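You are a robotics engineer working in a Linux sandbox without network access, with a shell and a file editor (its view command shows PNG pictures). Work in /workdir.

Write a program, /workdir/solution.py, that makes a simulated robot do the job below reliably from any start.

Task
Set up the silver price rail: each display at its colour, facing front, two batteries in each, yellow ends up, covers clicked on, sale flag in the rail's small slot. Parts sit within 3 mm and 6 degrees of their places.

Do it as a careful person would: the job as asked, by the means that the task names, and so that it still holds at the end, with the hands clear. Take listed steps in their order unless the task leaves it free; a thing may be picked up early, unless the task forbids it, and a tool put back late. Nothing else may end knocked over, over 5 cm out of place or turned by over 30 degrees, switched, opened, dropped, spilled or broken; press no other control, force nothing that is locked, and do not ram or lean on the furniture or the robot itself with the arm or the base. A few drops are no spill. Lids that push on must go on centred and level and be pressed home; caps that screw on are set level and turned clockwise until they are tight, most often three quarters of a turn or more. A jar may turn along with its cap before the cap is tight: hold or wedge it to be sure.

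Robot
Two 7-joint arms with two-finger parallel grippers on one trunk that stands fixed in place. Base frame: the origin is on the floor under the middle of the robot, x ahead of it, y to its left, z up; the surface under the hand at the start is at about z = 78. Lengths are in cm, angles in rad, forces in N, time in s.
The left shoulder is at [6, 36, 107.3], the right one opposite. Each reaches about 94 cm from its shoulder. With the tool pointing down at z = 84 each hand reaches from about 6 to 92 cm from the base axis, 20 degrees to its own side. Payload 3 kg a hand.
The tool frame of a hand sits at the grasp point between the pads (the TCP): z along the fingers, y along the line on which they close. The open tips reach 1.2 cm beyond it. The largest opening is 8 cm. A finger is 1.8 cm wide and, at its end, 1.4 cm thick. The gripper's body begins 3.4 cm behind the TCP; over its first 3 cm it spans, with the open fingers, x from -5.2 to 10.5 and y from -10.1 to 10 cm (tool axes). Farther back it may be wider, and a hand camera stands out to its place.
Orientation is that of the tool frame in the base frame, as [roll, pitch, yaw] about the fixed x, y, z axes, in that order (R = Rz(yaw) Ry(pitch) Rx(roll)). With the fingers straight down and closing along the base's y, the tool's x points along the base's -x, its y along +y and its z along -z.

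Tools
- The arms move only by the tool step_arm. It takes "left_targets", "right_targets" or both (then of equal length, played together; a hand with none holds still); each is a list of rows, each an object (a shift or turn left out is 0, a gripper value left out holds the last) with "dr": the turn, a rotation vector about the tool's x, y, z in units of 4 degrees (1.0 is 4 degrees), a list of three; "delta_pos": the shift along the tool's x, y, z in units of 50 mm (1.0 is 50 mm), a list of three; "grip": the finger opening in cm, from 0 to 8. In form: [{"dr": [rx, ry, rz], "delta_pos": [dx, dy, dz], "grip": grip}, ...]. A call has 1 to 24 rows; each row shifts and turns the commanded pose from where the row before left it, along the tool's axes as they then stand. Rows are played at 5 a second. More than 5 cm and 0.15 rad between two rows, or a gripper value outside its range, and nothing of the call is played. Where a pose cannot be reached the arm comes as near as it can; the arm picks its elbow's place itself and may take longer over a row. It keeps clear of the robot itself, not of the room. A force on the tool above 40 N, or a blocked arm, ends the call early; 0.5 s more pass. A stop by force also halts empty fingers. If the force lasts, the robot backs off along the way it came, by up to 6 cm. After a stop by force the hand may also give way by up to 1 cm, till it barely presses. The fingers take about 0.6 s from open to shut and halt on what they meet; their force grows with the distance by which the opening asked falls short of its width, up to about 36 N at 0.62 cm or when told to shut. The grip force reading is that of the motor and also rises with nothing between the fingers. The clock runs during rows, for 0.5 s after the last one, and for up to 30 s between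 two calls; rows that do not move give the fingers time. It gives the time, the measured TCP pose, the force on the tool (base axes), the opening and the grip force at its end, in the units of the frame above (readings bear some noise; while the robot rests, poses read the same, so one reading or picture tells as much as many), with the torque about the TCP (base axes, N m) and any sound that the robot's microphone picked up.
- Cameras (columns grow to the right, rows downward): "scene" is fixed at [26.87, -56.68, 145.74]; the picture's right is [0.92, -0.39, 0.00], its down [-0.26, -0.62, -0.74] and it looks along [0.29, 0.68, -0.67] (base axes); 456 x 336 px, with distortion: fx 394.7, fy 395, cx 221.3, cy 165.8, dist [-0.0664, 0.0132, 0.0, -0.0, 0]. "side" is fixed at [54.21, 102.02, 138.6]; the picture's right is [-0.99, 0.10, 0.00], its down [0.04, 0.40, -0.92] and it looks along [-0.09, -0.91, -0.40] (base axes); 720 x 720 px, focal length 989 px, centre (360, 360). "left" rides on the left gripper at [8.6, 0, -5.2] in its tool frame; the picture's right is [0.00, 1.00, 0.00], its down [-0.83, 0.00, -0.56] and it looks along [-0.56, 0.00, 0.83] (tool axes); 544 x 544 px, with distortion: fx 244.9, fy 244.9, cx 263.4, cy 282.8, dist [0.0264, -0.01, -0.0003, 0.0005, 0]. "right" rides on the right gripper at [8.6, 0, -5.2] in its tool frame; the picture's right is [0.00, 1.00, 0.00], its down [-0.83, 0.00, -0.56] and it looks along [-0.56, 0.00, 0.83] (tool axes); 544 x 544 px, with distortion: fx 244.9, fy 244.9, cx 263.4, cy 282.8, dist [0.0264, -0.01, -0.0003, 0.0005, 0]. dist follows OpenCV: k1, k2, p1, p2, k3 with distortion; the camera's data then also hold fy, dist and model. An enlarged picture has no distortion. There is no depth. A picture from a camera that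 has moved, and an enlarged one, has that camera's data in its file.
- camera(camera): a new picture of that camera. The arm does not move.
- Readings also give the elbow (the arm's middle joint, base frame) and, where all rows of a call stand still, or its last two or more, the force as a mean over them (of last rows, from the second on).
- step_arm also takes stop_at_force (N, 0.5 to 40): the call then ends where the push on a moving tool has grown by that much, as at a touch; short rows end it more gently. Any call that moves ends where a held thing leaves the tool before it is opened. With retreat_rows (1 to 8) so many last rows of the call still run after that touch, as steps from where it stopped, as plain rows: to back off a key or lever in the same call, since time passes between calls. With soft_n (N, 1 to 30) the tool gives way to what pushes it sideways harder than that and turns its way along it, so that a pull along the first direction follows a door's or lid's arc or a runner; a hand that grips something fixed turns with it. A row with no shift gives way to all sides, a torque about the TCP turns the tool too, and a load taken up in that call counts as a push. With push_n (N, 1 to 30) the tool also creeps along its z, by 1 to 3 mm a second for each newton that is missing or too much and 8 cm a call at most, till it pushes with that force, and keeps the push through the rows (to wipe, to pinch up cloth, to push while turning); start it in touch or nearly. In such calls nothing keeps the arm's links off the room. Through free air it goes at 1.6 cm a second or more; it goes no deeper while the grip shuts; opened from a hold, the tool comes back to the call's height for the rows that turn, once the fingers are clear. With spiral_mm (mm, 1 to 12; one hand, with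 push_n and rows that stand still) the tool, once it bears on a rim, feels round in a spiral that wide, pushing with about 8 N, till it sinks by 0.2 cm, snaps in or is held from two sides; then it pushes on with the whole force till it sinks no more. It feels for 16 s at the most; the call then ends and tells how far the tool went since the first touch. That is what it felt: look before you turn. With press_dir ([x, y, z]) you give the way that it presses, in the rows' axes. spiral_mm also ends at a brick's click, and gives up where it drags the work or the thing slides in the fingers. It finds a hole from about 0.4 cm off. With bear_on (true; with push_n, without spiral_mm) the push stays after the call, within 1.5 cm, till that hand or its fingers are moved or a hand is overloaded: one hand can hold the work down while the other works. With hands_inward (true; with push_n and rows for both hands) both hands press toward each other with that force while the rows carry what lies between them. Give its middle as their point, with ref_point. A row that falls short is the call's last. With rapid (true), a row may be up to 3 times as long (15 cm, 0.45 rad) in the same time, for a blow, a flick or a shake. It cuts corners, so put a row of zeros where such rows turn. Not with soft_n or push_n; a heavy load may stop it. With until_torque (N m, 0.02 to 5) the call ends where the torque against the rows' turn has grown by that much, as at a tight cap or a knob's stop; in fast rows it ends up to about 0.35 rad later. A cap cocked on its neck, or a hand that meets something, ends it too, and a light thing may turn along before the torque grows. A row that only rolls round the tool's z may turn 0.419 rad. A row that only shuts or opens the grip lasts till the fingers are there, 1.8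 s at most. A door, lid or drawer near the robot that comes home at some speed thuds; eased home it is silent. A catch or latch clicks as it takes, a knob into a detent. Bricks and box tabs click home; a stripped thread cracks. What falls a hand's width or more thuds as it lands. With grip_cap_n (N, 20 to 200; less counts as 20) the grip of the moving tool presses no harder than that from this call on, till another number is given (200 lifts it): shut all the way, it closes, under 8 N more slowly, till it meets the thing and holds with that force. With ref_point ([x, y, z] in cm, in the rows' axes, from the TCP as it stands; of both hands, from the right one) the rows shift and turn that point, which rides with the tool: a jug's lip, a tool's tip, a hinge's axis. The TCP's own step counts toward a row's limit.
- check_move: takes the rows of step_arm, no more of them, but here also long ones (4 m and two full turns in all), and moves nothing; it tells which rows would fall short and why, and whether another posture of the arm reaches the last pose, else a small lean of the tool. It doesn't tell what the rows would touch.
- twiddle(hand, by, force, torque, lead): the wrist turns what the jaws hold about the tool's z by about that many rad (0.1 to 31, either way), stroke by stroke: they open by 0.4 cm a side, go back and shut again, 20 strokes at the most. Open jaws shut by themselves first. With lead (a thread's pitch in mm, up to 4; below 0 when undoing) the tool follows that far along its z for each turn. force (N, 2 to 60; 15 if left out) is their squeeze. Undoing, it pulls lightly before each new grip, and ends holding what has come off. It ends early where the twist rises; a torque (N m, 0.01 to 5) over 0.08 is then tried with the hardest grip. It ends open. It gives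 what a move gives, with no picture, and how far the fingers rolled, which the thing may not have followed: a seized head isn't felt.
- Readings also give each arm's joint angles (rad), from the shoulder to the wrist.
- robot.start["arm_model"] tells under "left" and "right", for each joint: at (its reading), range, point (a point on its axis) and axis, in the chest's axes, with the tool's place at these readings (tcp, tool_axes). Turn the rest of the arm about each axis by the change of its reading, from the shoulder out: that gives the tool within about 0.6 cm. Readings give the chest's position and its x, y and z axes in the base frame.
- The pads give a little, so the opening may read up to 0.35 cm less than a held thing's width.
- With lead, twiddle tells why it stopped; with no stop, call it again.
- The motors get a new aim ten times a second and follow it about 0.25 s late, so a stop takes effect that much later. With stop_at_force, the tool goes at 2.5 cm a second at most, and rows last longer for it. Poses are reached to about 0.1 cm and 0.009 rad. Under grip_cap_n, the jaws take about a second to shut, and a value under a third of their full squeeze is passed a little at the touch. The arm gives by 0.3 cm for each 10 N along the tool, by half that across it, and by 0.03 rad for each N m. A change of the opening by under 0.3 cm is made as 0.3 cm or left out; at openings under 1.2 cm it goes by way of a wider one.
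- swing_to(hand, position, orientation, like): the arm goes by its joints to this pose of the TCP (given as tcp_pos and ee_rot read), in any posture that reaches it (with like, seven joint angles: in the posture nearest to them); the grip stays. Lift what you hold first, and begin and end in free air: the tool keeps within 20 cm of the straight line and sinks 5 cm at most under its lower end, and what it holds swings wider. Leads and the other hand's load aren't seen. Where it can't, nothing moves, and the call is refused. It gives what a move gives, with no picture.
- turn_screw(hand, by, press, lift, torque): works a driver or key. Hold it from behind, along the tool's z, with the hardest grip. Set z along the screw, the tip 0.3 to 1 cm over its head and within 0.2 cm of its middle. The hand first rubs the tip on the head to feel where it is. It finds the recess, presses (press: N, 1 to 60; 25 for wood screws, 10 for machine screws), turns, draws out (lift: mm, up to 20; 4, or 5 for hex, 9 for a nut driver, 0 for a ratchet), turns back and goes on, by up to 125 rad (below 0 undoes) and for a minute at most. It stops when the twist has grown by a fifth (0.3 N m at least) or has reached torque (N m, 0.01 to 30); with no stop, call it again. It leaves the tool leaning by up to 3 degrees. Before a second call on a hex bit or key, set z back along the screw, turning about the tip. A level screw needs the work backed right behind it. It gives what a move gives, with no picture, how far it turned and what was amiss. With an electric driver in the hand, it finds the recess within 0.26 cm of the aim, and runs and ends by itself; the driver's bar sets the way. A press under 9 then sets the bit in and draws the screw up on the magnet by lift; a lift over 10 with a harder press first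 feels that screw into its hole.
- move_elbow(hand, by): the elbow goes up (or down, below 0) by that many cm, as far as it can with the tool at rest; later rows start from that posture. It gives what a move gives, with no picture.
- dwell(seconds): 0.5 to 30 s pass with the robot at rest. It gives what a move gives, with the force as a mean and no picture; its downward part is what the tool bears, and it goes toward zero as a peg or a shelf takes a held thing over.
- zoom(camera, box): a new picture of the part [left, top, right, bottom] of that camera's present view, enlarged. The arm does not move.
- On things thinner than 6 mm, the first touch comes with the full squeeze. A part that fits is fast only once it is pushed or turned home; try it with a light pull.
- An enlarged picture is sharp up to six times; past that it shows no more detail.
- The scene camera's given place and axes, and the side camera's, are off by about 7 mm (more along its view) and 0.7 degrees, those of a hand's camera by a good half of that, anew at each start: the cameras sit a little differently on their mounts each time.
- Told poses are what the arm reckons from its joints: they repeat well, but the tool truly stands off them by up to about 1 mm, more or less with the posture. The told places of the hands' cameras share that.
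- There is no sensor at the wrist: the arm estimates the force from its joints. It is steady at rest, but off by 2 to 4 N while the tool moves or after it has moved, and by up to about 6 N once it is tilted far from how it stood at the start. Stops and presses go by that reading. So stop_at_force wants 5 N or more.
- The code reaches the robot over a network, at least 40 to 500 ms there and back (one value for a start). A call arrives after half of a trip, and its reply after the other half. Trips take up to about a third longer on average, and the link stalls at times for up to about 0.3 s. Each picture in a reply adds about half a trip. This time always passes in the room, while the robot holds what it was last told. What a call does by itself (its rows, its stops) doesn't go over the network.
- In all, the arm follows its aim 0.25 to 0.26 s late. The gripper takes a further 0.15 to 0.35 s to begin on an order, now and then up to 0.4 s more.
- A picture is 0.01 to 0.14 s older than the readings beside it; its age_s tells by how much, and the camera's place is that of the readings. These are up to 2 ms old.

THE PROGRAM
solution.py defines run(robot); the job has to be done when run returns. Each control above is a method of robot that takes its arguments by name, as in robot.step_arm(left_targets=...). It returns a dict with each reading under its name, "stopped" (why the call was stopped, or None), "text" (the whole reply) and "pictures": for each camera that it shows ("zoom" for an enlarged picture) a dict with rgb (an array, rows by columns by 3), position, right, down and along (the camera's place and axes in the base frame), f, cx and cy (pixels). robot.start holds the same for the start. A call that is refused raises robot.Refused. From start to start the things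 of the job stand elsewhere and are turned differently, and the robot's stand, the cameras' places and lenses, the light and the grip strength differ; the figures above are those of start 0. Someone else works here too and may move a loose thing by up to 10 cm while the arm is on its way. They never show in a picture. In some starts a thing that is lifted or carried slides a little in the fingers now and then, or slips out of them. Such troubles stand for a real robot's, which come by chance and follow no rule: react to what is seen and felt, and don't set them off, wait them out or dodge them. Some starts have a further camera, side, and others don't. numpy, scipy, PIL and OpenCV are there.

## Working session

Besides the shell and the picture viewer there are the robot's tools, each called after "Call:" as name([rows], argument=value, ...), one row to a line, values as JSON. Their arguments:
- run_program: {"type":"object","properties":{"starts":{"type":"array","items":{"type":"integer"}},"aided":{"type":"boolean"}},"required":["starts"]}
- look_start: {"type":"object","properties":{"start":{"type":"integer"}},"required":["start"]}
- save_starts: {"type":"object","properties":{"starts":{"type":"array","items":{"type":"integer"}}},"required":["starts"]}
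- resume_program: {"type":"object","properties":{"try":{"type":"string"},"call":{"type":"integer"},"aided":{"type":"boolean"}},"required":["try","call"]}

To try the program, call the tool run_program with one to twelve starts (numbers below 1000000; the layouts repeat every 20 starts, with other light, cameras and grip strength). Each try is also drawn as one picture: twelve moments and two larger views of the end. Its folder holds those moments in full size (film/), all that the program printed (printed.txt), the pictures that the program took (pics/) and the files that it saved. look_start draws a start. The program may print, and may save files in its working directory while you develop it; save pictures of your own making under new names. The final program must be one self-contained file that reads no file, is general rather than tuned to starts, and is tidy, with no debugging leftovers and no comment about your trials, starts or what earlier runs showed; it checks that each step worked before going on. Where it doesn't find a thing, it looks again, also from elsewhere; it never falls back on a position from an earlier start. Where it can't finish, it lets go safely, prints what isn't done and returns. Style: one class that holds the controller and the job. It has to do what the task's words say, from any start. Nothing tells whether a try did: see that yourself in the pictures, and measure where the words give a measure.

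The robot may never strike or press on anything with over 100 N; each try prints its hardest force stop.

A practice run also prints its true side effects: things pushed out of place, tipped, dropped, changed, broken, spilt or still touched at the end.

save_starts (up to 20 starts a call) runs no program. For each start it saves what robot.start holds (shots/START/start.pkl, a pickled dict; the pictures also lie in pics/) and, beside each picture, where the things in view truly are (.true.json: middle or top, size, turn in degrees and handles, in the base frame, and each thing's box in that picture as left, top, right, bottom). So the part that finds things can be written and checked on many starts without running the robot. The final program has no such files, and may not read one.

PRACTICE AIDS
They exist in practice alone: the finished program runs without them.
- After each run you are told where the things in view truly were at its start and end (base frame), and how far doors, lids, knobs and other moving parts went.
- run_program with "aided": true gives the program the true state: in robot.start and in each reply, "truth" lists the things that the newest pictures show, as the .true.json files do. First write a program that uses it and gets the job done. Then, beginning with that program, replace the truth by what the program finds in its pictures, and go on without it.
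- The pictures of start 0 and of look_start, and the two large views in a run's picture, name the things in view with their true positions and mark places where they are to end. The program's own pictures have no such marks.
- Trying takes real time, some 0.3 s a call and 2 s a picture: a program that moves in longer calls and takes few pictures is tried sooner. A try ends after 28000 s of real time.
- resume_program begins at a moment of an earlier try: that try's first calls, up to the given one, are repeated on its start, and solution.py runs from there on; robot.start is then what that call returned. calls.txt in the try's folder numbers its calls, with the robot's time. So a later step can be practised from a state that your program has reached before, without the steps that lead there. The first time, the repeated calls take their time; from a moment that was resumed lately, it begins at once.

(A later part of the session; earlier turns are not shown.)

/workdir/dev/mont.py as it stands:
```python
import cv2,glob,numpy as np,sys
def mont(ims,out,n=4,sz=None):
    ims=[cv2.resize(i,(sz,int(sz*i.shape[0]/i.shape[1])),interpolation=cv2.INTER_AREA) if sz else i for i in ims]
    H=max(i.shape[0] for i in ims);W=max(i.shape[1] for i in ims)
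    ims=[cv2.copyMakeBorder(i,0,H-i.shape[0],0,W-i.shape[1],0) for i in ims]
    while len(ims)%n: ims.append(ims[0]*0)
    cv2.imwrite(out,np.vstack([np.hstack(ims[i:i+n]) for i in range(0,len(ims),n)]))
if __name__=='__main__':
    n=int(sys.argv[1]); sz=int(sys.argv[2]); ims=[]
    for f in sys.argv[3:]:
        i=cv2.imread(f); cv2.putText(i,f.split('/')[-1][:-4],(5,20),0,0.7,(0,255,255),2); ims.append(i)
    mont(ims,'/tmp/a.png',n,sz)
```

```bash
cd /workdir; ls runs | grep 062; cat runs/062_start82*/printed.txt | head -30; grep -n "step\|FIT" runs/062_start82*/log.txt | sed -n 28,110p | cut -c1-200
```

```text
062_start80
062_start81
062_start82
062_start83
062_start84
062_start85
062_start86
062_start87
dL0- DROP@33 [-6.  3. 14.] refind@34 [-6.7  6.2  2. ] up1.0; dL1- DROP@59 [-2.  3. 14.] nofit dis M43 0.39 refind@63 [7.6 0.4 0. ] up-0.7; dL0- nograsp@93 refind@94 [ 7.5 -0.3 -0. ] up-0.7; dL1; dL1; bL1; bR1; bR0- DROP@204 [-5. -6. 13.] refind@205 [-5.4 -4.6 -1. ] up-0.0; bR1 pass@224 ok pass@237 ok; bR0- DROP@272 [-5. -0. 13.] refind@273 [-6.6 -2.7  0.7] up1.0; bR1; cR1; cL1; sL1; dL0- shove@379 NOWAY refind@379 [ 7.4 -0.3 -0. ] up-0.7; dL0- shove@391 NOWAY refind@391 [ 7.4 -0.3 -0.1] up-0.6; dL0- shove@403 NOWAY refind@403 [ 7.4 -0.3 -0.2] up-0.6; dL0- shove@415 NOWAY refind@415 [ 7.4 -0.3 -0.2] up-0.6; dL0- shove@427 NOWAY refind@427 [ 7.4 -0.3 -0.1] up-0.6; dL0- shove@439 NOWAY refind@439 [ 7.4 -0.3 -0.2] up-0.6; dL0- shove@451 NOWAY refind@451 [ 7.4 -0.3 -0.2] up-0.6; dL0- shove@463 NOWAY refind@463 [ 7.4 -0.3 -0. ] up-0.7; dL0- shove@475 NOWAY refind@475 [ 7.4 -0.3 -0.2] up-0.6; dL0- shove@487 NOWAY refind@487 [ 7.4 -0.3 -0. ] up-0.7; dL0- shove@499 NOWAY refind@499 [ 7.4 -0.2  0. ] up-0.7; dL0- shove@511 NOWAY refind@511 [ 7.4 -0.3 -0.1] up-0.6; dL0- shove@523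 NOWAY refind@523 [ 7.4 -0.3 -0.2] up-0.6; dL0- shove@535 NOWAY refind@535 [ 7.4 -0.3 -0.1] up-0.6; dL0- shove@547 NOWAY refind@547 [ 7.4 -0.3  0. ] up-0.7; dL0- shove@571 NOWAY refind@571 [ 7.4 -0.3 -0.2] up-0.6; 

GAVE UP display a display could not be brought home
Stopped: a display could not be brought home. Not fitted: display, battery, battery, cover.
real 3062 cpu 402 pics 234
67:  step 41 l 14 [45.99, 11.94, 99.37] F [0.0, 0.5, 2.2] w 8.0 q [-0.8 -0.5  1.3  2.4  0.5  0.9  1.3]  
68:  step 43 l 10 [45.88, 12.25, 99.47] F [0.7, -0.8, -0.4] w 8.0 q [-0.5 -0.4  1.   2.5  0.4  0.8  0.3]  
69:  step 45 l 12 [46.17, 12.72, 99.5] F [-0.8, -0.8, 1.0] w 8.0 q [-0.2 -0.2  0.7  2.5  0.3  0.8 -1.1]  
70:  step 47 l 12 [46.63, 12.39, 99.46] F [0.2, 1.7, 0.1] w 8.0 q [-0.1 -0.1  0.6  2.4  0.2  0.9 -2.4]  
72:FIT END False 0 ['heard thud@32', 'DROP@33 [-6.  3. 14.]', 'refind@34 [-6.7  6.2  2. ] up1.0']
73:FIT display [43.49 -2.37 81.91] call 48 l passes 0 at [0.  0.  1.3] way [ 0.  0. -1.] cl [1. 0. 0.] c 0.0
74:  step 49 l 11 [43.54, -2.33, 91.38] F [0.8, 0.4, 0.4] w 4.2 q [ 0.1  0.3  0.7  2.3 -0.3  0.7 -0.6]  
76:  step 51 l 2 [43.37, -2.34, 87.12] F [-1.9, -0.6, 1.6] w 4.2 q [ 0.2  0.3  0.6  2.3 -0.3  0.6 -0.5]  
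78:  step 53 l 11 [43.39, -2.29, 83.26] F [0.3, 0.9, 2.0] w 4.2 q [ 0.2  0.4  0.5  2.3 -0.4  0.5 -0.5]  
79:  step 54 l 1 [43.37, -2.28, 83.23] F [0.2, 0.5, 1.6] w 2.2 q [ 0.2  0.4  0.5  2.3 -0.4  0.5 -0.5]  
80:  step 55 l 8 [43.43, -2.27, 94.83] F [1.0, 1.8, -1.4] w 2.2 q [ 0.1  0.2  0.7  2.2 -0.1  0.8 -0.7]  
81:  step 56 l 9 [49.56, 8.53, 94.85] F [-0.9, -1.7, 0.3] w 2.2 q [-0.   0.1  0.6  2.3 -0.1  0.8 -1. ]  
84:  step 58 l 1 [50.56, 8.6, 94.73] F [-1.5, -0.8, 1.8] w 2.7 q [-0.   0.1  0.6  2.3 -0.1  0.8 -1. ]  
85:  step 59 l 1 [50.56, 8.59, 94.73] F [0.0, 0.0, 0.8] w 0.0 q [-0.   0.1  0.6  2.3 -0.1  0.8 -1. ]  
86:  step 60 l 5 [52.54, 8.4, 89.09] F [-0.5, 0.0, 2.5] w 0.0 q [-0.   0.3  0.5  2.2 -0.2  0.7 -0.9]  
87:  step 61 l 5 [52.51, 8.5, 88.23] F [0.3, -1.1, 3.0] w 0.0 q [-0.   0.3  0.5  2.2 -0.2  0.6 -0.9]  
88:  step 62 l 2 [52.61, 8.51, 92.86] F [0.5, -0.2, -1.0] w 0.0 q [-0.   0.2  0.6  2.2 -0.2  0.7 -0.9]  
90:  step 64 l 14 [56.21, 8.46, 101.82] F [2.1, 0.4, -0.3] w 0.0 q [0.1 0.3 0.4 1.8 0.  1.3 0.5]  
91:  step 66 l 6 [47.75, 11.0, 101.51] F [0.7, 0.1, 0.5] w 0.0 q [ 0.1 -0.2  0.4  2.4  0.1  0.8 -0. ]  
92:  step 68 l 14 [60.1, 6.32, 93.38] F [-0.1, 0.7, 1.7] w 0.0 q [ 0.2  0.4  0.4  1.9 -0.3  0.9  1.8]  
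93:  step 70 l 10 [60.07, 6.28, 93.32] F [0.9, -0.7, 1.4] w 0.0 q [ 0.   0.4  0.5  2.  -0.4  0.7  0.7]  
94:  step 72 l 12 [60.11, 6.32, 93.36] F [-1.0, 1.7, -0.2] w 0.0 q [-0.3  0.5  0.9  2.  -0.4  0.8 -0.6]  
95:  step 74 l 12 [60.09, 6.16, 93.33] F [0.6, -1.1, -1.3] w 0.0 q [-0.4  0.7  1.1  1.8 -0.6  1.1 -1.9]  
97:  step 76 l 12 [52.71, 7.02, 102.09] F [1.6, -1.6, 0.5] w 0.0 q [-0.3  0.2  1.   2.  -0.3  1.2 -0.6]  
98:  step 78 l 16 [51.68, 8.1, 102.13] F [2.2, -2.6, 0.1] w 0.0 q [-0.2  0.1  0.8  2.1  0.   1.   1. ]  
99:  step 80 l 6 [59.98, 6.37, 93.42] F [0.2, 0.0, 0.5] w 0.0 q [-0.   0.4  0.6  1.9 -0.4  0.9  1.9]  
100:  step 82 l 10 [60.01, 6.35, 93.29] F [0.4, 1.3, 1.0] w 0.0 q [-0.2  0.5  0.8  2.  -0.5  0.8  0.9]  
101:  step 84 l 12 [60.01, 6.32, 93.34] F [0.3, 0.6, 0.9] w 0.0 q [-0.5  0.7  1.1  2.  -0.7  0.9 -0.5]  
102:  step 86 l 12 [60.03, 6.35, 93.42] F [0.7, -1.0, 0.0] w 0.0 q [-0.5  0.9  1.3  1.8 -0.8  1.2 -1.8]  
104:FIT END False 1 ['DROP@59 [-2.  3. 14.]', 'nofit dis M43 0.39', 'refind@63 [7.6 0.4 0. ] up-0.7']
105:FIT display [60.03  6.29 80.84] call 87 l passes 1 at [ 0.  0. -3.] way [0. 0. 1.] cl [-1.  0.  0.] c 5.1
106:  step 88 l 16 [71.6, 12.96, 95.18] F [4.8, 1.5, 0.0] w 4.2 q [-0.   1.3  0.9  0.5 -0.3  2.  -0.9]   (row 15: the arm is stretched; short by 0.9 cm and 0.105 rad)
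107:  step 89 l 3 [71.57, 12.98, 95.16] F [3.6, 0.6, -0.8] w 4.2 q [-0.   1.3  0.8  0.4 -0.2  2.  -0.8]   (row 1: the arm is stretched; short by 0.7 cm and 0.07 rad)
109:  step 91 l 4 [63.23, 8.08, 84.51] F [3.8, 2.7, 0.9] w 4.2 q [-0.2  1.1  0.8  1.3 -0.1  1.5 -0.6]  
111:  step 93 l 8 [62.39, 7.59, 83.68] F [5.3, 3.4, 3.5] w 4.17 q [-0.3  1.1  0.8  1.4 -0.1  1.4 -0.6] ft hand): the force on the tool changed by as much 
112:  step 94 l 4 [70.88, 12.53, 93.34] F [1.4, 2.3, -0.6] w 4.2 q [ 0.   1.3  0.7  0.4 -0.1  2.  -0.6]   (row 4: the arm is stretched; short by 1.8 cm and 0.0 rad)
113:  step 95 l 1 [70.85, 12.65, 93.48] F [2.0, 1.4, -1.4] w 4.2 q [ 0.   1.3  0.7  0.4 -0.1  2.  -0.6]   (row 1: the arm is stretched; short by 2.5 cm and 0.0 rad)
114:  step 96 l 10 [63.76, 6.34, 101.79] F [2.0, 0.3, 0.4] w 4.2 q [ 0.1  0.6  0.5  1.4 -0.1  1.5  0.5]  
115:  step 98 l 6 [55.39, 8.92, 101.52] F [0.6, 0.6, 0.9] w 4.2 q [-0.1  0.1  0.6  2.2 -0.1  0.8  0. ]  
116:  step 100 l 14 [59.95, 5.56, 93.27] F [1.2, 0.1, 1.9] w 4.2 q [ 0.2  0.4  0.4  1.9 -0.3  0.9  1.8]  
117:  step 102 l 10 [59.97, 5.56, 93.18] F [1.5, 0.4, 0.9] w 4.2 q [ 0.   0.4  0.5  2.  -0.4  0.7  0.8]  
118:  step 104 l 12 [60.0, 5.48, 93.26] F [-0.1, 0.2, -0.4] w 4.2 q [-0.3  0.5  0.9  2.  -0.4  0.8 -0.6]  
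119:  step 106 l 12 [60.01, 5.51, 93.24] F [-0.1, 0.0, 0.1] w 4.2 q [-0.4  0.7  1.1  1.8 -0.6  1.1 -1.9]  
121:FIT END False 0 ['nograsp@93', 'refind@94 [ 7.5 -0.3 -0. ] up-0.7']
122:FIT display [45.82 12.17 82.8 ] call 107 l passes 0 at [0.  2.5 1.3] way [ 0.  0. -1.] cl [1. 0. 0.] c 2.5
123:  step 108 l 11 [45.87, 14.63, 91.44] F [1.0, -1.6, 0.1] w 4.2 q [-0.9 -0.1  1.4  2.5  0.1  0.6 -1.2]  
125:  step 110 l 1 [45.72, 14.73, 87.94] F [-0.2, 0.2, 1.8] w 4.2 q [-0.7  0.2  1.2  2.6 -0.4  0.5 -0.8]  
127:  step 112 l 11 [45.8, 14.79, 84.02] F [0.3, -0.7, 2.1] w 4.2 q [-0.5  0.3  0.9  2.5 -0.6  0.5 -0.7]  
128:  step 113 l 1 [45.79, 14.79, 84.01] F [0.4, -0.7, 1.8] w 2.2 q [-0.5  0.3  0.9  2.5 -0.6  0.5 -0.7]  
129:  step 114 l 8 [45.75, 14.78, 94.82] F [1.0, -0.6, -1.4] w 2.2 q [-0.7 -0.2  1.2  2.5  0.3  0.7 -1.3]  
130:  step 115 l 10 [49.47, 1.06, 94.83] F [0.8, -0.6, -1.5] w 2.2 q [-1.4 -0.4  2.1  2.2  0.5  0.9 -1.2]  
133:  step 117 l 22 [49.98, 30.02, 110.13] F [0.6, -1.4, 1.0] w 2.2 q [-0.7 -0.5  0.7  2.3  0.3  1.2 -1.7]  
135:  step 119 l 22 [52.53, 0.98, 94.84] F [1.6, 0.1, 0.0] w 2.2 q [ 0.3  0.3  0.3  2.1 -0.1  0.8 -0.9]  
136:  step 120 l 4 [52.44, 0.99, 88.94] F [0.6, 0.0, 1.5] w 2.2 q [ 0.4  0.4  0.3  2.1 -0.1  0.7 -0.8]  
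137:  step 121 l 5 [52.55, 0.99, 88.25] F [2.7, -0.6, 2.1] w 2.2 q [ 0.4  0.4  0.3  2.1 -0.2  0.7 -0.8]  
140:  step 123 l 5 [52.51, 1.06, 87.39] F [1.0, 0.1, 1.4] w 2.2 q [ 0.4  0.4  0.3  2.1 -0.2  0.7 -0.8]  
143:  step 125 l 7 [52.56, 1.04, 85.6] F [0.2, 0.3, 3.8] w 2.2 q [ 0.4  0.4  0.3  2.1 -0.2  0.6 -0.8]  
145:  step 127 l 1 [52.54, 1.08, 85.45] F [0.1, 0.5, 3.2] w 3.2 q [ 0.4  0.4  0.3  2.1 -0.2  0.6 -0.8]  
146:  step 128 l 2 [52.52, 1.05, 91.55] F [-0.1, -1.7, 0.5] w 3.2 q [ 0.3  0.3  0.3  2.1 -0.1  0.8 -0.8]  
148:FIT END True 1 ['swing_to@118']
149:FIT display [43.49  9.01 81.91] call 129 l passes 0 at [0.  0.  1.3] way [ 0.  0. -1.] cl [1. 0. 0.] c 0.0
150:  step 130 l 4 [43.56, 9.08, 91.33] F [0.6, -1.0, -0.1] w 4.2 q [ 0.3  0.   0.3  2.5 -0.   0.6 -0.9]  
152:  step 132 l 2 [43.34, 9.06, 87.18] F [1.9, -1.3, 2.3] w 4.2 q [ 0.3  0.1  0.3  2.5 -0.1  0.5 -0.9]  
154:  step 134 l 11 [43.42, 9.0, 83.33] F [-1.3, 0.0, 2.5] w 4.2 q [ 0.3  0.2  0.3  2.5 -0.2  0.4 -0.8]  
155:  step 135 l 1 [43.43, 8.99, 83.29] F [-0.3, 0.7, 1.6] w 2.2 q [ 0.3  0.2  0.3  2.5 -0.2  0.4 -0.8]  
156:  step 136 l 8 [43.4, 9.02, 94.89] F [0.2, 1.7, -0.2] w 2.2 q [ 0.3 -0.1  0.3  2.5  0.   0.7 -1. ]  
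157:  step 137 l 8 [49.48, 18.39, 94.78] F [-0.2, 0.0, -0.3] w 2.2 q [ 0.2 -0.   0.2  2.5  0.   0.7 -1.2]  
160:  step 139 l 3 [52.56, 18.49, 94.85] F [-0.2, 0.2, -0.2] w 2.2 q [ 0.2  0.   0.2  2.4 -0.   0.7 -1.2]  
161:  step 140 l 4 [52.52, 18.36, 89.1] F [0.5, 0.4, 0.6] w 2.2 q [ 0.2  0.2  0.2  2.4 -0.   0.6 -1.2]  
162:  step 141 l 5 [52.53, 18.37, 88.37] F [0.2, -0.7, 1.6] w 2.2 q [ 0.2  0.2  0.2  2.4 -0.1  0.6 -1.2]  
165:  step 143 l 5 [52.5, 18.37, 87.45] F [0.1, 0.8, 0.4] w 2.2 q [ 0.2  0.2  0.2  2.4 -0.1  0.5 -1.2]  
168:  step 145 l 7 [52.56, 18.4, 85.67] F [-0.8, -0.8, 4.4] w 2.2 q [ 0.2  0.2  0.2  2.4 -0.1  0.5 -1.1]  
170:  step 147 l 1 [52.56, 18.41, 85.67] F [-0.3, -1.2, 2.8] w 3.2 q [ 0.2  0.2  0.2  2.4 -0.1  0.5 -1.1]  
171:  step 148 l 2 [52.5, 18.4, 91.24] F [0.1, 1.3, -0.2] w 3.2 q [ 0.2  0.1  0.2  2.4 -0.   0.6 -1.2]  
173:FIT END True 1 []
174:FIT battery [ 43.01 -20.08  81.86] call 149 l passes 0 at [0.   0.   1.32] way [ 0.  0. -1.] cl [0.71 0.71 0.  ] c 0.0
175:  step 150 l 10 [43.23, -20.12, 91.35] F [0.4, 1.2, -1.0] w 3.2 q [ 0.8  0.6  0.3  1.7 -0.2  0.9  0.3]  
177:  step 152 l 2 [42.95, -20.08, 85.89] F [0.7, -1.6, 2.4] w 3.2 q [ 0.8  0.6  0.3  1.7 -0.2  0.8  0.3]  
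179:  step 154 l 9 [43.02, -20.17, 83.18] F [2.6, -1.5, 1.6] w 3.2 q [ 0.8  0.7  0.2  1.7 -0.2  0.8  0.3]  
180:  step 155 l 1 [43.04, -20.16, 83.2] F [2.9, -1.1, 1.8] w 1.05 q [ 0.8  0.7  0.2  1.7 -0.2  0.8  0.3]  
181:  step 156 l 8 [42.99, -20.2, 93.67] F [1.1, -2.0, 0.0] w 1.05 q [ 0.7  0.5  0.3  1.7 -0.2  0.9  0.3]  
182:  step 157 l 11 [50.35, -5.68, 93.81] F [-0.3, -0.2, 1.1] w 1.05 q [ 0.5  0.3  0.2  2.  -0.1  0.8  0. ]  
185:  step 159 l 3 [52.6, -3.5, 93.79] F [1.0, -0.7, 0.7] w 1.05 q [ 0.5  0.4  0.2  2.  -0.1  0.8 -0. ]  
```

```bash
cd /workdir; cat dev/pc.py; cat dev/p1.py
```

```text
# pc.py run call,call,... : montage of the pictures taken at these calls
from rep import *
from mont import mont
R=Run(sys.argv[1]); want=list(map(int,sys.argv[2].split(',')))
ims=[]
for n,v in enumerate(R.V):
    if v['call'] in want:
        im=cv2.resize(cv2.imread(R.files[n]),(500,500)); cv2.putText(im,str(v['call']),(5,25),0,0.8,(0,255,255),2); ims.append(im)
mont(ims,'/tmp/a.png',3)
# offline planner test from a state dump
from off import *
SH={x.name:x for x in (BOARD,RAIL,DISPLAY,BATTERY,COVER,FLAG)}
def load(path):
    c=RailSetter.__new__(RailSetter); c.random=np.random.default_rng(0); c.held=None
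    th,rest=pickle.load(open(path,'rb')); vars(c).update(rest)
    c.things=[SimpleNamespace(**{**vars(new_thing(SH[t["shape"]],None)),**t,'shape':SH[t['shape']],'misses':np.zeros(len(SH[t['shape']].holds))}) for t in th]
    for t in c.things: t.host=None if t.host is None else c.things[t.host]
    c.rail,c.board=c.things[:2]; return c
def show(p):
    return 'None' if not p else f"{p.hand[0]} passes {p.passes} at {place(p.hold['tool'])} way {p.hold['tool'][:3,2]} cl {p.hold['tool'][:3,1]} c {p.hold['cost']:.1f}"
if __name__=='__main__':
    print({k:len(v.holds) for k,v in SH.items()})
    import glob
    for f in sorted(glob.glob('/workdir/runs/021_start7/state_*'))+sorted(glob.glob('/workdir/runs/021_start3/state_*'),key=lambda f:int(f.split('_')[-1][:-4]))[3::3]:
        c=load(f); print(f)
        kind=next(k for k in (DISPLAY,BATTERY,COVER,FLAG) if any(t.shape is k and not t.fitted for t in c.things))
        for t in c.things:
            if t.shape is kind and not t.fitted:
                t0=time.time(); p=c.plan(t); print('  ',t.shape.name,place(t.pose),show(p),'%.2f'%(time.time()-t0), p and '%.2f %.2f'%(tool_yaw(c.grasp_pose(t,p.hold)),tool_yaw(c.goal(t)@p.turn@p.hold['tool'])))
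```

```bash
cd /workdir/dev; python3 pc.py 062_start82 65,77,90,92,97,99; cd ..; echo; cat runs/062_start85/printed.txt | cut -c1-6000
```

```text
dL1- DROP@37 [-2. -7. 14.] nofit dis M40 0.50 refind@41 [-1.6 -7.6  4.9] up1.0; dL1; dL0- DROP@84 [-4. 10. 14.] refind@85 [-10.    8.4  -0.4] up-0.0; dL0- SLIP@104 z96.09 refind@105 [-9.1 -8.3  1. ] up1.0; dL1; dL0- shove@137 c1.6 [-9.6  2.4]>[-10.3  12.2] l z-1.00 refind@143 [-9.8 11.  -0.4] up-0.0; dL0- shove@155 c1.1 [-9.7  5. ]>[-9.8 12. ] l z-1.00 STOP@159  stop); the commanded pose is now the measured one refind@160 [-9.8 11.8 -0.4] up-0.0; bL0- DROP@181 [ -2. -10.  13.] refind@182 [ -6.1 -12.3  -1. ] up-0.0; bL0- DROP@203 [-4. -9. 13.] refind@204 [ -4.7 -10.1   0.7] up1.0; bL1 nofit bat M79 0.30; bL0- DROP@246 [-4. -6. 13.] refind@247 [ -4.4 -11.   -1. ] up-0.0; bL0- DROP@268 [-3.  1. 13.] refind@269 [-4.2 -0.9  0.7] up1.0; bL1 nofit bat M97 0.30; bL1 pass@313 ok pass@326 ok pass@339 ok pass@352 ok; bL1 nofit bat M134 0.39 pass@386 ok pass@399 ok; cL1; cL0- DROP@459 [-6.  3. 11.] refind@460 [-8.   2.6 -0.5] up1.0; cL0- shove@472 c0.2 [-5.3 -0.6]>[-10.2  -0.9] l z-0.96 refind@480 [-11.2   3.1  -0.5] up1.0; cL1; dL0- shove@520 c2.1 [-14.6   8.4]>[-8.1  6.7] l z-1.00 refind@528 [-7.7 13.3 -0.3] up-0.0; dL1 pass@547 ok pass@560 ok; bL0- DROP@595 [-3.  5. 13.] refind@596 [-3.4  2.   0.7] up1.0; bL0- shove@608 c-3.3 [-4.7 -0.6]>[-6.4  1.8] r z-0.90 refind@618 [-3.4  2.   0.7] up1.0; bL0- shove@634 c-3.7 [-3.2  4.3]>[-8.1  4.3] r z-0.96 refind@645 [-3.4  2.   0.7] up1.0; bL1; sL1; bL0- shove@703 c13.7 [-5.3  4.3]>[-6.4  1.5] l z-0.96 refind@711 [-3.4  1.9  0.7] up1.0; bL0- shove@723 c6.3 [-3.3  4.1]>[-8.2  4.1] r z-0.96 refind@734 [-3.3  1.9  0.7] up1.0; bL0- shove@751 c20.6 [-5.4  0.4]>[-5.6  3.1] l z-0.96 refind@759 [-3.3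  1.9  0.7] up1.0; bL0- shove@771 c16.3 [-3.   4.2]>[-7.9  4.2] r z-0.96 refind@782 [-3.4  2.   0.7] up1.0; bL0- shove@797 c25.0 [-4.8  5.9]>[-7.1  3. ] r z-0.90 LIMIT@809 (row 3: the arm would meet the other arm refind@808 [-3.3  1.9  0.7] up1.0; bL0- shove@822 c36.0 [-4.6  4.8]>[-6.4  2.4] r z-0.90 LIMIT@833 (row 2: the arm would meet the other arm LIMIT@834 (row 1: the arm would meet the other arm LIMIT@837 (row 4: the arm would meet the other arm LIMIT@838 (row 1: the arm would meet the other arm STOP@848 r arm); the commanded pose is now the measured one STOP@850 r arm); the commanded pose is now the measured one STOP@852 r arm); the commanded pose is now the measured one STOP@854 r arm); the commanded pose is now the measured one STOP@856 r arm); the commanded pose is now the measured one refind@832 [-3.4  2.   0.9] up1.0; bL0- shove@859 c22.1 [-5.6  0.7]>[-4.6 -0. ] r z-0.90 refind@871 [-3.2  2.   0.8] up1.0; bL0- shove@887 c45.0 [-4.5  4.2]>[-5.8  2. ] r z-0.90 refind@898 [-3.2  2.   0.7] up1.0; bL0- shove@912 c34.2 [-5.4 -0.3]>[-6.3  2.6] l z-0.96 refind@920 [-3.3  2.1  0.7] up1.0; bL0- shove@934 NOWAY refind@934 [-3.2  2.1  0.7] up1.0; bL0- shove@946 NOWAY refind@946 [-3.3  2.   0.7] up1.0; bL0- shove@958 NOWAY refind@958 [-3.3  2.1  0.8] up1.0; bL0- shove@970 c20.0 [-10.4  -0. ]>[-9.8  4.5] l z-0.96 refind@978 [-3.3  2.1  0.7] up1.0; bL0- shove@990 c56.1 [-4.6  4.9]>[-6.4  2.4] r z-0.90 refind@1000 [-3.3  2.1  0.7] up1.0; bL0- shove@1014 c26.3 [-2.6  4.5]>[-7.5  4.5] r z-0.96 refind@1026 [-3.3  2.   0.7] up1.0; 

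GAVE UP battery a battery could not be brought home
cL1; The price rail is set up.
real 5518 cpu 645 pics 332
```

View /workdir/start0/pics/000_scene.png

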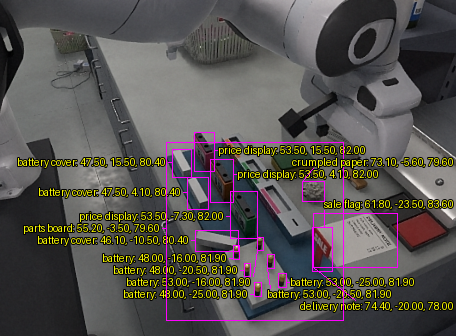

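View /tmp/a.png

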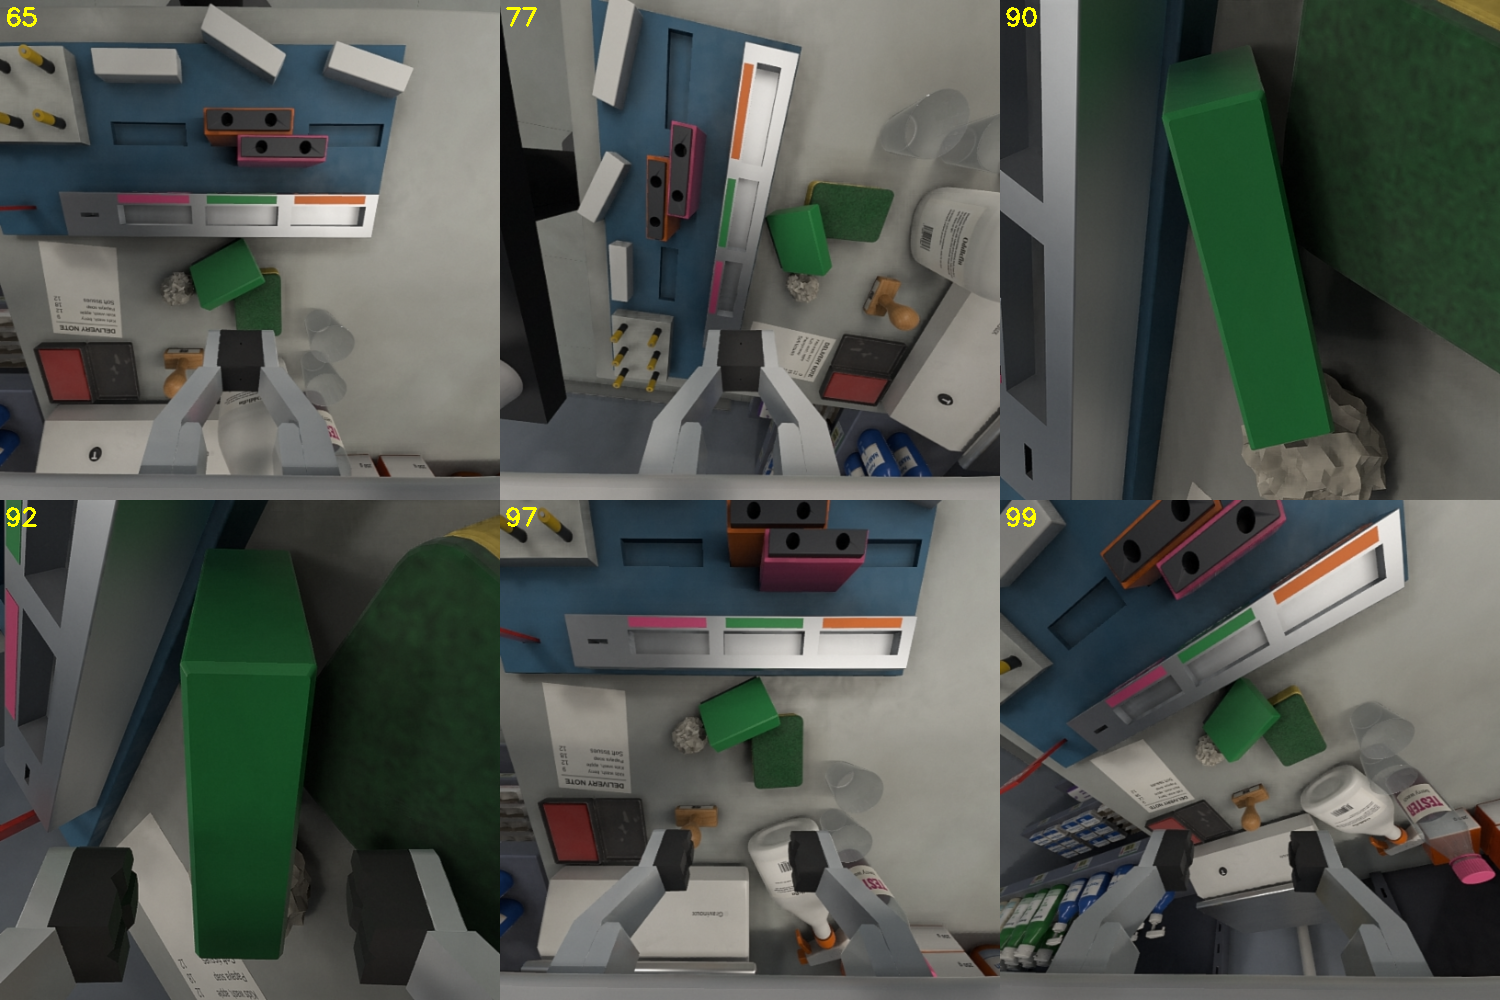

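```bash
cd /workdir; grep -n "step\|FIT\|call" runs/062_start85/log.txt | awk -F'step ' '{split($2,a," "); if ((a[1]>=796 && a[1]<=872) ) print}' | cut -c1-230
```

```text
839:  step 796 l 12 [54.4, 18.07, 94.52] F [0.4, 0.7, -0.2] w 0.0 q [-1.5 -0.6  1.7  2.2  0.7  1.1 -3. ]  
843:  step 798 l 2 [54.37, 18.05, 102.0] F [-1.0, 1.1, -1.1] w 0.0 q [-1.3 -0.5  1.5  2.2  0.6  1.2 -2.9]  
844:  step 799 l 24 [36.03, 45.98, 110.03] F [-0.4, 1.5, -1.0] w 0.0 q [-1.5 -1.2  0.8  2.6  0.8  1.6 -1.1]  
845:  step 800 r 18 [46.55, 22.19, 93.57] F [-1.7, -1.3, 0.8] w 0.0 q [ 0.3  0.7  0.8  1.7 -1.2  1.   1.7]  
846:  step 801 r 24 [51.55, 21.93, 84.15] F [-0.1, -1.9, 2.0] w 0.0 q [ 0.4  0.9  0.7  1.5 -1.3  0.9  1.7]  
847:  step 802 r 1 [51.55, 21.93, 84.06] F [-0.2, -1.8, 2.8] w 0.0 q [ 0.4  0.9  0.7  1.5 -1.3  0.9  1.7]  
848:  step 803 r 10 [52.83, 22.01, 81.31] F [-1.0, -0.7, 1.3] w 0.0 q [ 0.4  1.   0.7  1.5 -1.3  0.9  1.7]  
849:  step 804 r 2 [52.04, 21.4, 81.33] F [-0.2, -0.9, 1.2] w 0.0 q [ 0.4  1.   0.7  1.5 -1.3  0.9  1.7]  
850:  step 805 r 2 [51.3, 20.86, 81.3] F [0.0, -0.1, 0.1] w 0.0 q [ 0.4  1.   0.7  1.6 -1.3  0.9  1.8]  
851:  step 806 r 2 [50.95, 19.96, 81.29] F [-0.8, -0.6, 2.0] w 0.0 q [ 0.4  1.   0.7  1.6 -1.3  0.9  1.8]  
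852:  step 807 r 2 [50.5, 19.12, 81.37] F [0.4, 0.3, -0.3] w 0.0 q [ 0.4  0.9  0.7  1.6 -1.4  0.9  1.8]  
853:  step 808 r 4 [44.57, 19.14, 93.71] F [-0.4, -1.0, 0.8] w 0.0 q [ 0.3  0.6  0.9  1.8 -1.2  1.   1.7]  
854:  step 809 r 3 [44.5, 19.15, 100.77] F [-0.1, -0.6, -0.6] w 0.0 q [ 0.2  0.6  1.   1.8 -1.   1.   1.6]   (row 3: the arm would meet the other arm; short by 1.3 cm and 0.0 rad)
855:  step 810 r 17 [36.12, -45.96, 109.99] F [-1.9, -0.8, 0.9] w 0.0 q [-0.2 -0.8 -0.1  2.7 -0.   1.2 -0.3]  
856:  step 811 l 10 [55.52, 15.02, 101.61] F [-1.2, 1.2, -1.4] w 0.0 q [-1.6 -1.2  1.4  1.8  1.1  1.9 -0.3]  
857:  step 813 l 6 [47.3, 17.7, 101.55] F [0.5, 0.8, -1.0] w 0.0 q [-1.1 -1.3  1.2  2.4  1.2  1.5 -0.9]  
858:  step 815 l 14 [54.31, 18.14, 94.04] F [-0.8, 0.8, -0.1] w 0.0 q [-1.3 -1.4  1.5  2.2  1.3  1.5  0.7]  
859:  step 817 l 10 [54.22, 18.14, 94.04] F [0.1, 2.1, -0.9] w 0.0 q [-1.3 -1.3  1.5  2.3  1.4  1.4 -0.5]  
860:  step 819 l 12 [54.33, 18.14, 94.1] F [1.8, 0.7, -1.5] w 0.0 q [-1.4 -1.1  1.5  2.2  1.3  1.4 -1.9]  
861:  step 821 l 12 [54.35, 18.11, 94.05] F [-0.6, 0.3, -0.5] w 0.0 q [-1.4 -1.   1.6  2.2  1.1  1.3 -3.2]  
865:  step 823 l 2 [54.3, 18.1, 102.02] F [-0.1, 1.5, -1.1] w 0.0 q [-1.4 -1.   1.4  2.1  1.   1.5 -3.1]  
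866:  step 824 l 24 [35.99, 46.05, 110.06] F [0.0, -0.2, -1.1] w 0.0 q [-1.7 -1.4  0.9  2.6  0.9  1.8 -1.2]  
867:  step 825 r 18 [47.13, 20.8, 93.14] F [0.4, -1.4, 1.4] w 0.0 q [ 0.4  0.7  0.8  1.7 -1.1  1.   1.7]  
868:  step 826 r 24 [51.78, 20.97, 84.06] F [-2.8, -0.3, 1.2] w 0.0 q [ 0.4  0.9  0.7  1.6 -1.3  0.9  1.7]  
869:  step 827 r 10 [53.05, 20.9, 81.37] F [-1.1, -1.5, 0.2] w 0.0 q [ 0.4  1.   0.6  1.5 -1.3  0.9  1.7]  
870:  step 828 r 2 [52.38, 20.49, 81.22] F [0.6, -1.1, 0.7] w 0.0 q [ 0.4  1.   0.6  1.6 -1.3  0.8  1.7]  
871:  step 829 r 2 [51.93, 19.89, 81.36] F [0.7, 0.2, 0.7] w 0.0 q [ 0.4  0.9  0.6  1.6 -1.3  0.8  1.7]  
872:  step 830 r 2 [51.41, 19.22, 81.23] F [-0.2, -1.2, 0.6] w 0.0 q [ 0.4  0.9  0.6  1.6 -1.3  0.8  1.8]  
873:  step 831 r 2 [51.19, 18.59, 81.3] F [-0.7, -2.2, 1.5] w 0.0 q [ 0.4  0.9  0.7  1.6 -1.3  0.8  1.8]  
874:  step 832 r 4 [45.14, 18.62, 93.84] F [0.6, -0.3, 1.2] w 0.0 q [ 0.3  0.6  0.8  1.8 -1.1  0.9  1.7]  
875:  step 833 r 3 [45.17, 18.66, 96.36] F [-0.5, -1.7, -0.3] w 0.0 q [ 0.3  0.6  0.9  1.8 -1.1  1.   1.7]   (row 2: the arm would meet the other arm; short by 2.7 cm and 0.0 rad)
876:  step 834 r 17 [45.04, 17.67, 96.47] F [-1.0, -2.8, 0.0] w 0.0 q [ 0.2  0.6  0.9  1.9 -1.1  0.9  1.7]   (row 1: the arm would meet the other arm; short by 2.9 cm and 0.017 rad)
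877:  step 835 l 10 [56.25, 15.71, 101.59] F [-1.1, 0.5, -1.3] w 0.0 q [-1.6 -1.1  1.5  1.8  1.   1.8 -0.3]  
878:  step 837 l 6 [51.62, 17.01, 101.91] F [17.9, -8.8, 4.6] w 0.0 q [-1.3 -1.1  1.4  2.2  1.   1.6 -0.6]   (row 4: the arm would meet the other arm; short by 0.7 cm and 0.052 rad)
879:  step 838 l 3 [51.63, 17.02, 101.91] F [18.1, -8.9, 4.7] w 0.0 q [-1.3 -1.1  1.4  2.2  1.   1.6 -0.6]   (row 1: the arm would meet the other arm; short by 1.3 cm and 0.105 rad)
880:  step 840 l 12 [57.2, 29.04, 100.19] F [-0.9, 0.6, -0.7] w 0.0 q [-1.4 -0.8  1.5  2.3  0.9  1.1  0.6]  
881:  step 842 l 9 [57.47, 28.97, 100.56] F [-0.3, 0.4, -1.8] w 0.0 q [-1.4 -0.6  1.5  2.3  0.7  0.9 -0.4]  
882:  step 844 l 12 [57.39, 29.14, 100.6] F [-0.5, 1.0, -1.3] w 0.0 q [-1.4 -0.2  1.4  2.3  0.3  0.9 -1.5]  
883:  step 846 l 12 [57.36, 29.14, 100.45] F [0.1, 1.3, -0.4] w 0.0 q [-1.3  0.2  1.4  2.2 -0.2  1.  -2.5]  
885:  step 848 l 12 [54.35, 18.65, 101.54] F [-0.4, 1.7, -1.3] w 0.0 q [-1.   1.1  1.8  2.1 -1.1  1.7 -0.6] eft hand): the force on the tool passed its limit  
886:  step 850 l 19 [54.09, 19.41, 101.42] F [-0.9, 0.5, -1.6] w 0.0 q [-1.1  1.1  1.8  2.1 -1.1  1.6 -0.3] ght hand): the force on the tool passed its limit  
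887:  step 852 l 21 [53.94, 19.85, 100.66] F [0.2, 1.3, -1.7] w 0.0 q [-1.   1.5  1.9  2.1 -1.3  1.8  0.2] ft hand): the force on the tool passed its limit a 
888:  step 854 l 8 [53.97, 18.77, 98.59] F [-2.4, -0.9, -1.0] w 0.0 q [-1.1  1.4  1.8  2.2 -1.3  1.6  0.7] ft hand): the force on the tool passed its limit a 
889:  step 856 l 8 [54.69, 18.26, 96.13] F [-0.1, 0.9, -1.8] w 0.0 q [-1.1  1.4  1.7  2.2 -1.3  1.5  0.1] ght hand): the force on the tool passed its limit  
890:  step 858 l 15 [54.25, 17.89, 93.8] F [-0.3, 0.9, -2.0] w 0.0 q [-1.   1.4  1.7  2.2 -1.3  1.6 -1.7]  
894:  step 860 l 3 [54.24, 17.93, 101.99] F [0.0, 0.0, -1.5] w 0.0 q [-1.   1.4  1.8  2.1 -1.2  1.7 -1.7]  
895:  step 861 l 24 [36.03, 45.98, 110.06] F [0.1, 0.3, -0.6] w 0.0 q [-2.2  1.3  2.3  2.6 -0.8  1.7  0.5]  
896:  step 862 r 1 [47.62, 12.79, 89.27] F [-0.3, -1.2, 0.3] w 0.0 q [ 0.2  0.6  0.7  2.  -1.2  0.6  1.9]  
897:  step 863 r 2 [46.1, 16.71, 93.77] F [-2.2, -1.1, 0.8] w 0.0 q [ 0.3  0.6  0.8  1.9 -1.1  0.9  1.7]  
898:  step 864 r 24 [50.45, 16.74, 84.1] F [-0.8, -1.4, 1.5] w 0.0 q [ 0.3  0.8  0.7  1.8 -1.3  0.8  1.8]  
899:  step 865 r 1 [50.43, 16.74, 83.98] F [0.2, -1.7, 1.3] w 0.0 q [ 0.3  0.8  0.7  1.8 -1.3  0.8  1.8]  
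900:  step 866 r 10 [52.03, 16.82, 81.32] F [-0.4, -0.3, 1.4] w 0.0 q [ 0.4  0.9  0.6  1.7 -1.3  0.8  1.8]  
901:  step 867 r 1 [52.25, 16.58, 81.22] F [-0.7, -1.7, 0.3] w 0.0 q [ 0.4  0.9  0.6  1.7 -1.3  0.8  1.8]  
902:  step 868 r 1 [52.44, 16.35, 81.35] F [-1.3, -1.4, -1.6] w 0.0 q [ 0.4  0.9  0.6  1.7 -1.3  0.8  1.8]  
903:  step 869 r 1 [52.71, 16.2, 81.3] F [-0.7, -2.8, -0.3] w 0.0 q [ 0.3  0.9  0.6  1.7 -1.3  0.8  1.7]  
904:  step 870 r 1 [53.01, 16.04, 81.32] F [-1.2, -3.6, 0.6] w 0.0 q [ 0.3  0.9  0.6  1.7 -1.3  0.8  1.7]  
905:  step 871 r 4 [46.91, 16.1, 93.79] F [-0.5, -1.2, 1.9] w 0.0 q [ 0.2  0.6  0.8  1.9 -1.1  0.9  1.7]  
906:  step 872 r 3 [46.98, 16.07, 101.98] F [0.4, -1.7, -0.3] w 0.0 q [ 0.2  0.4  0.9  1.9 -0.9  0.9  1.5]  
```

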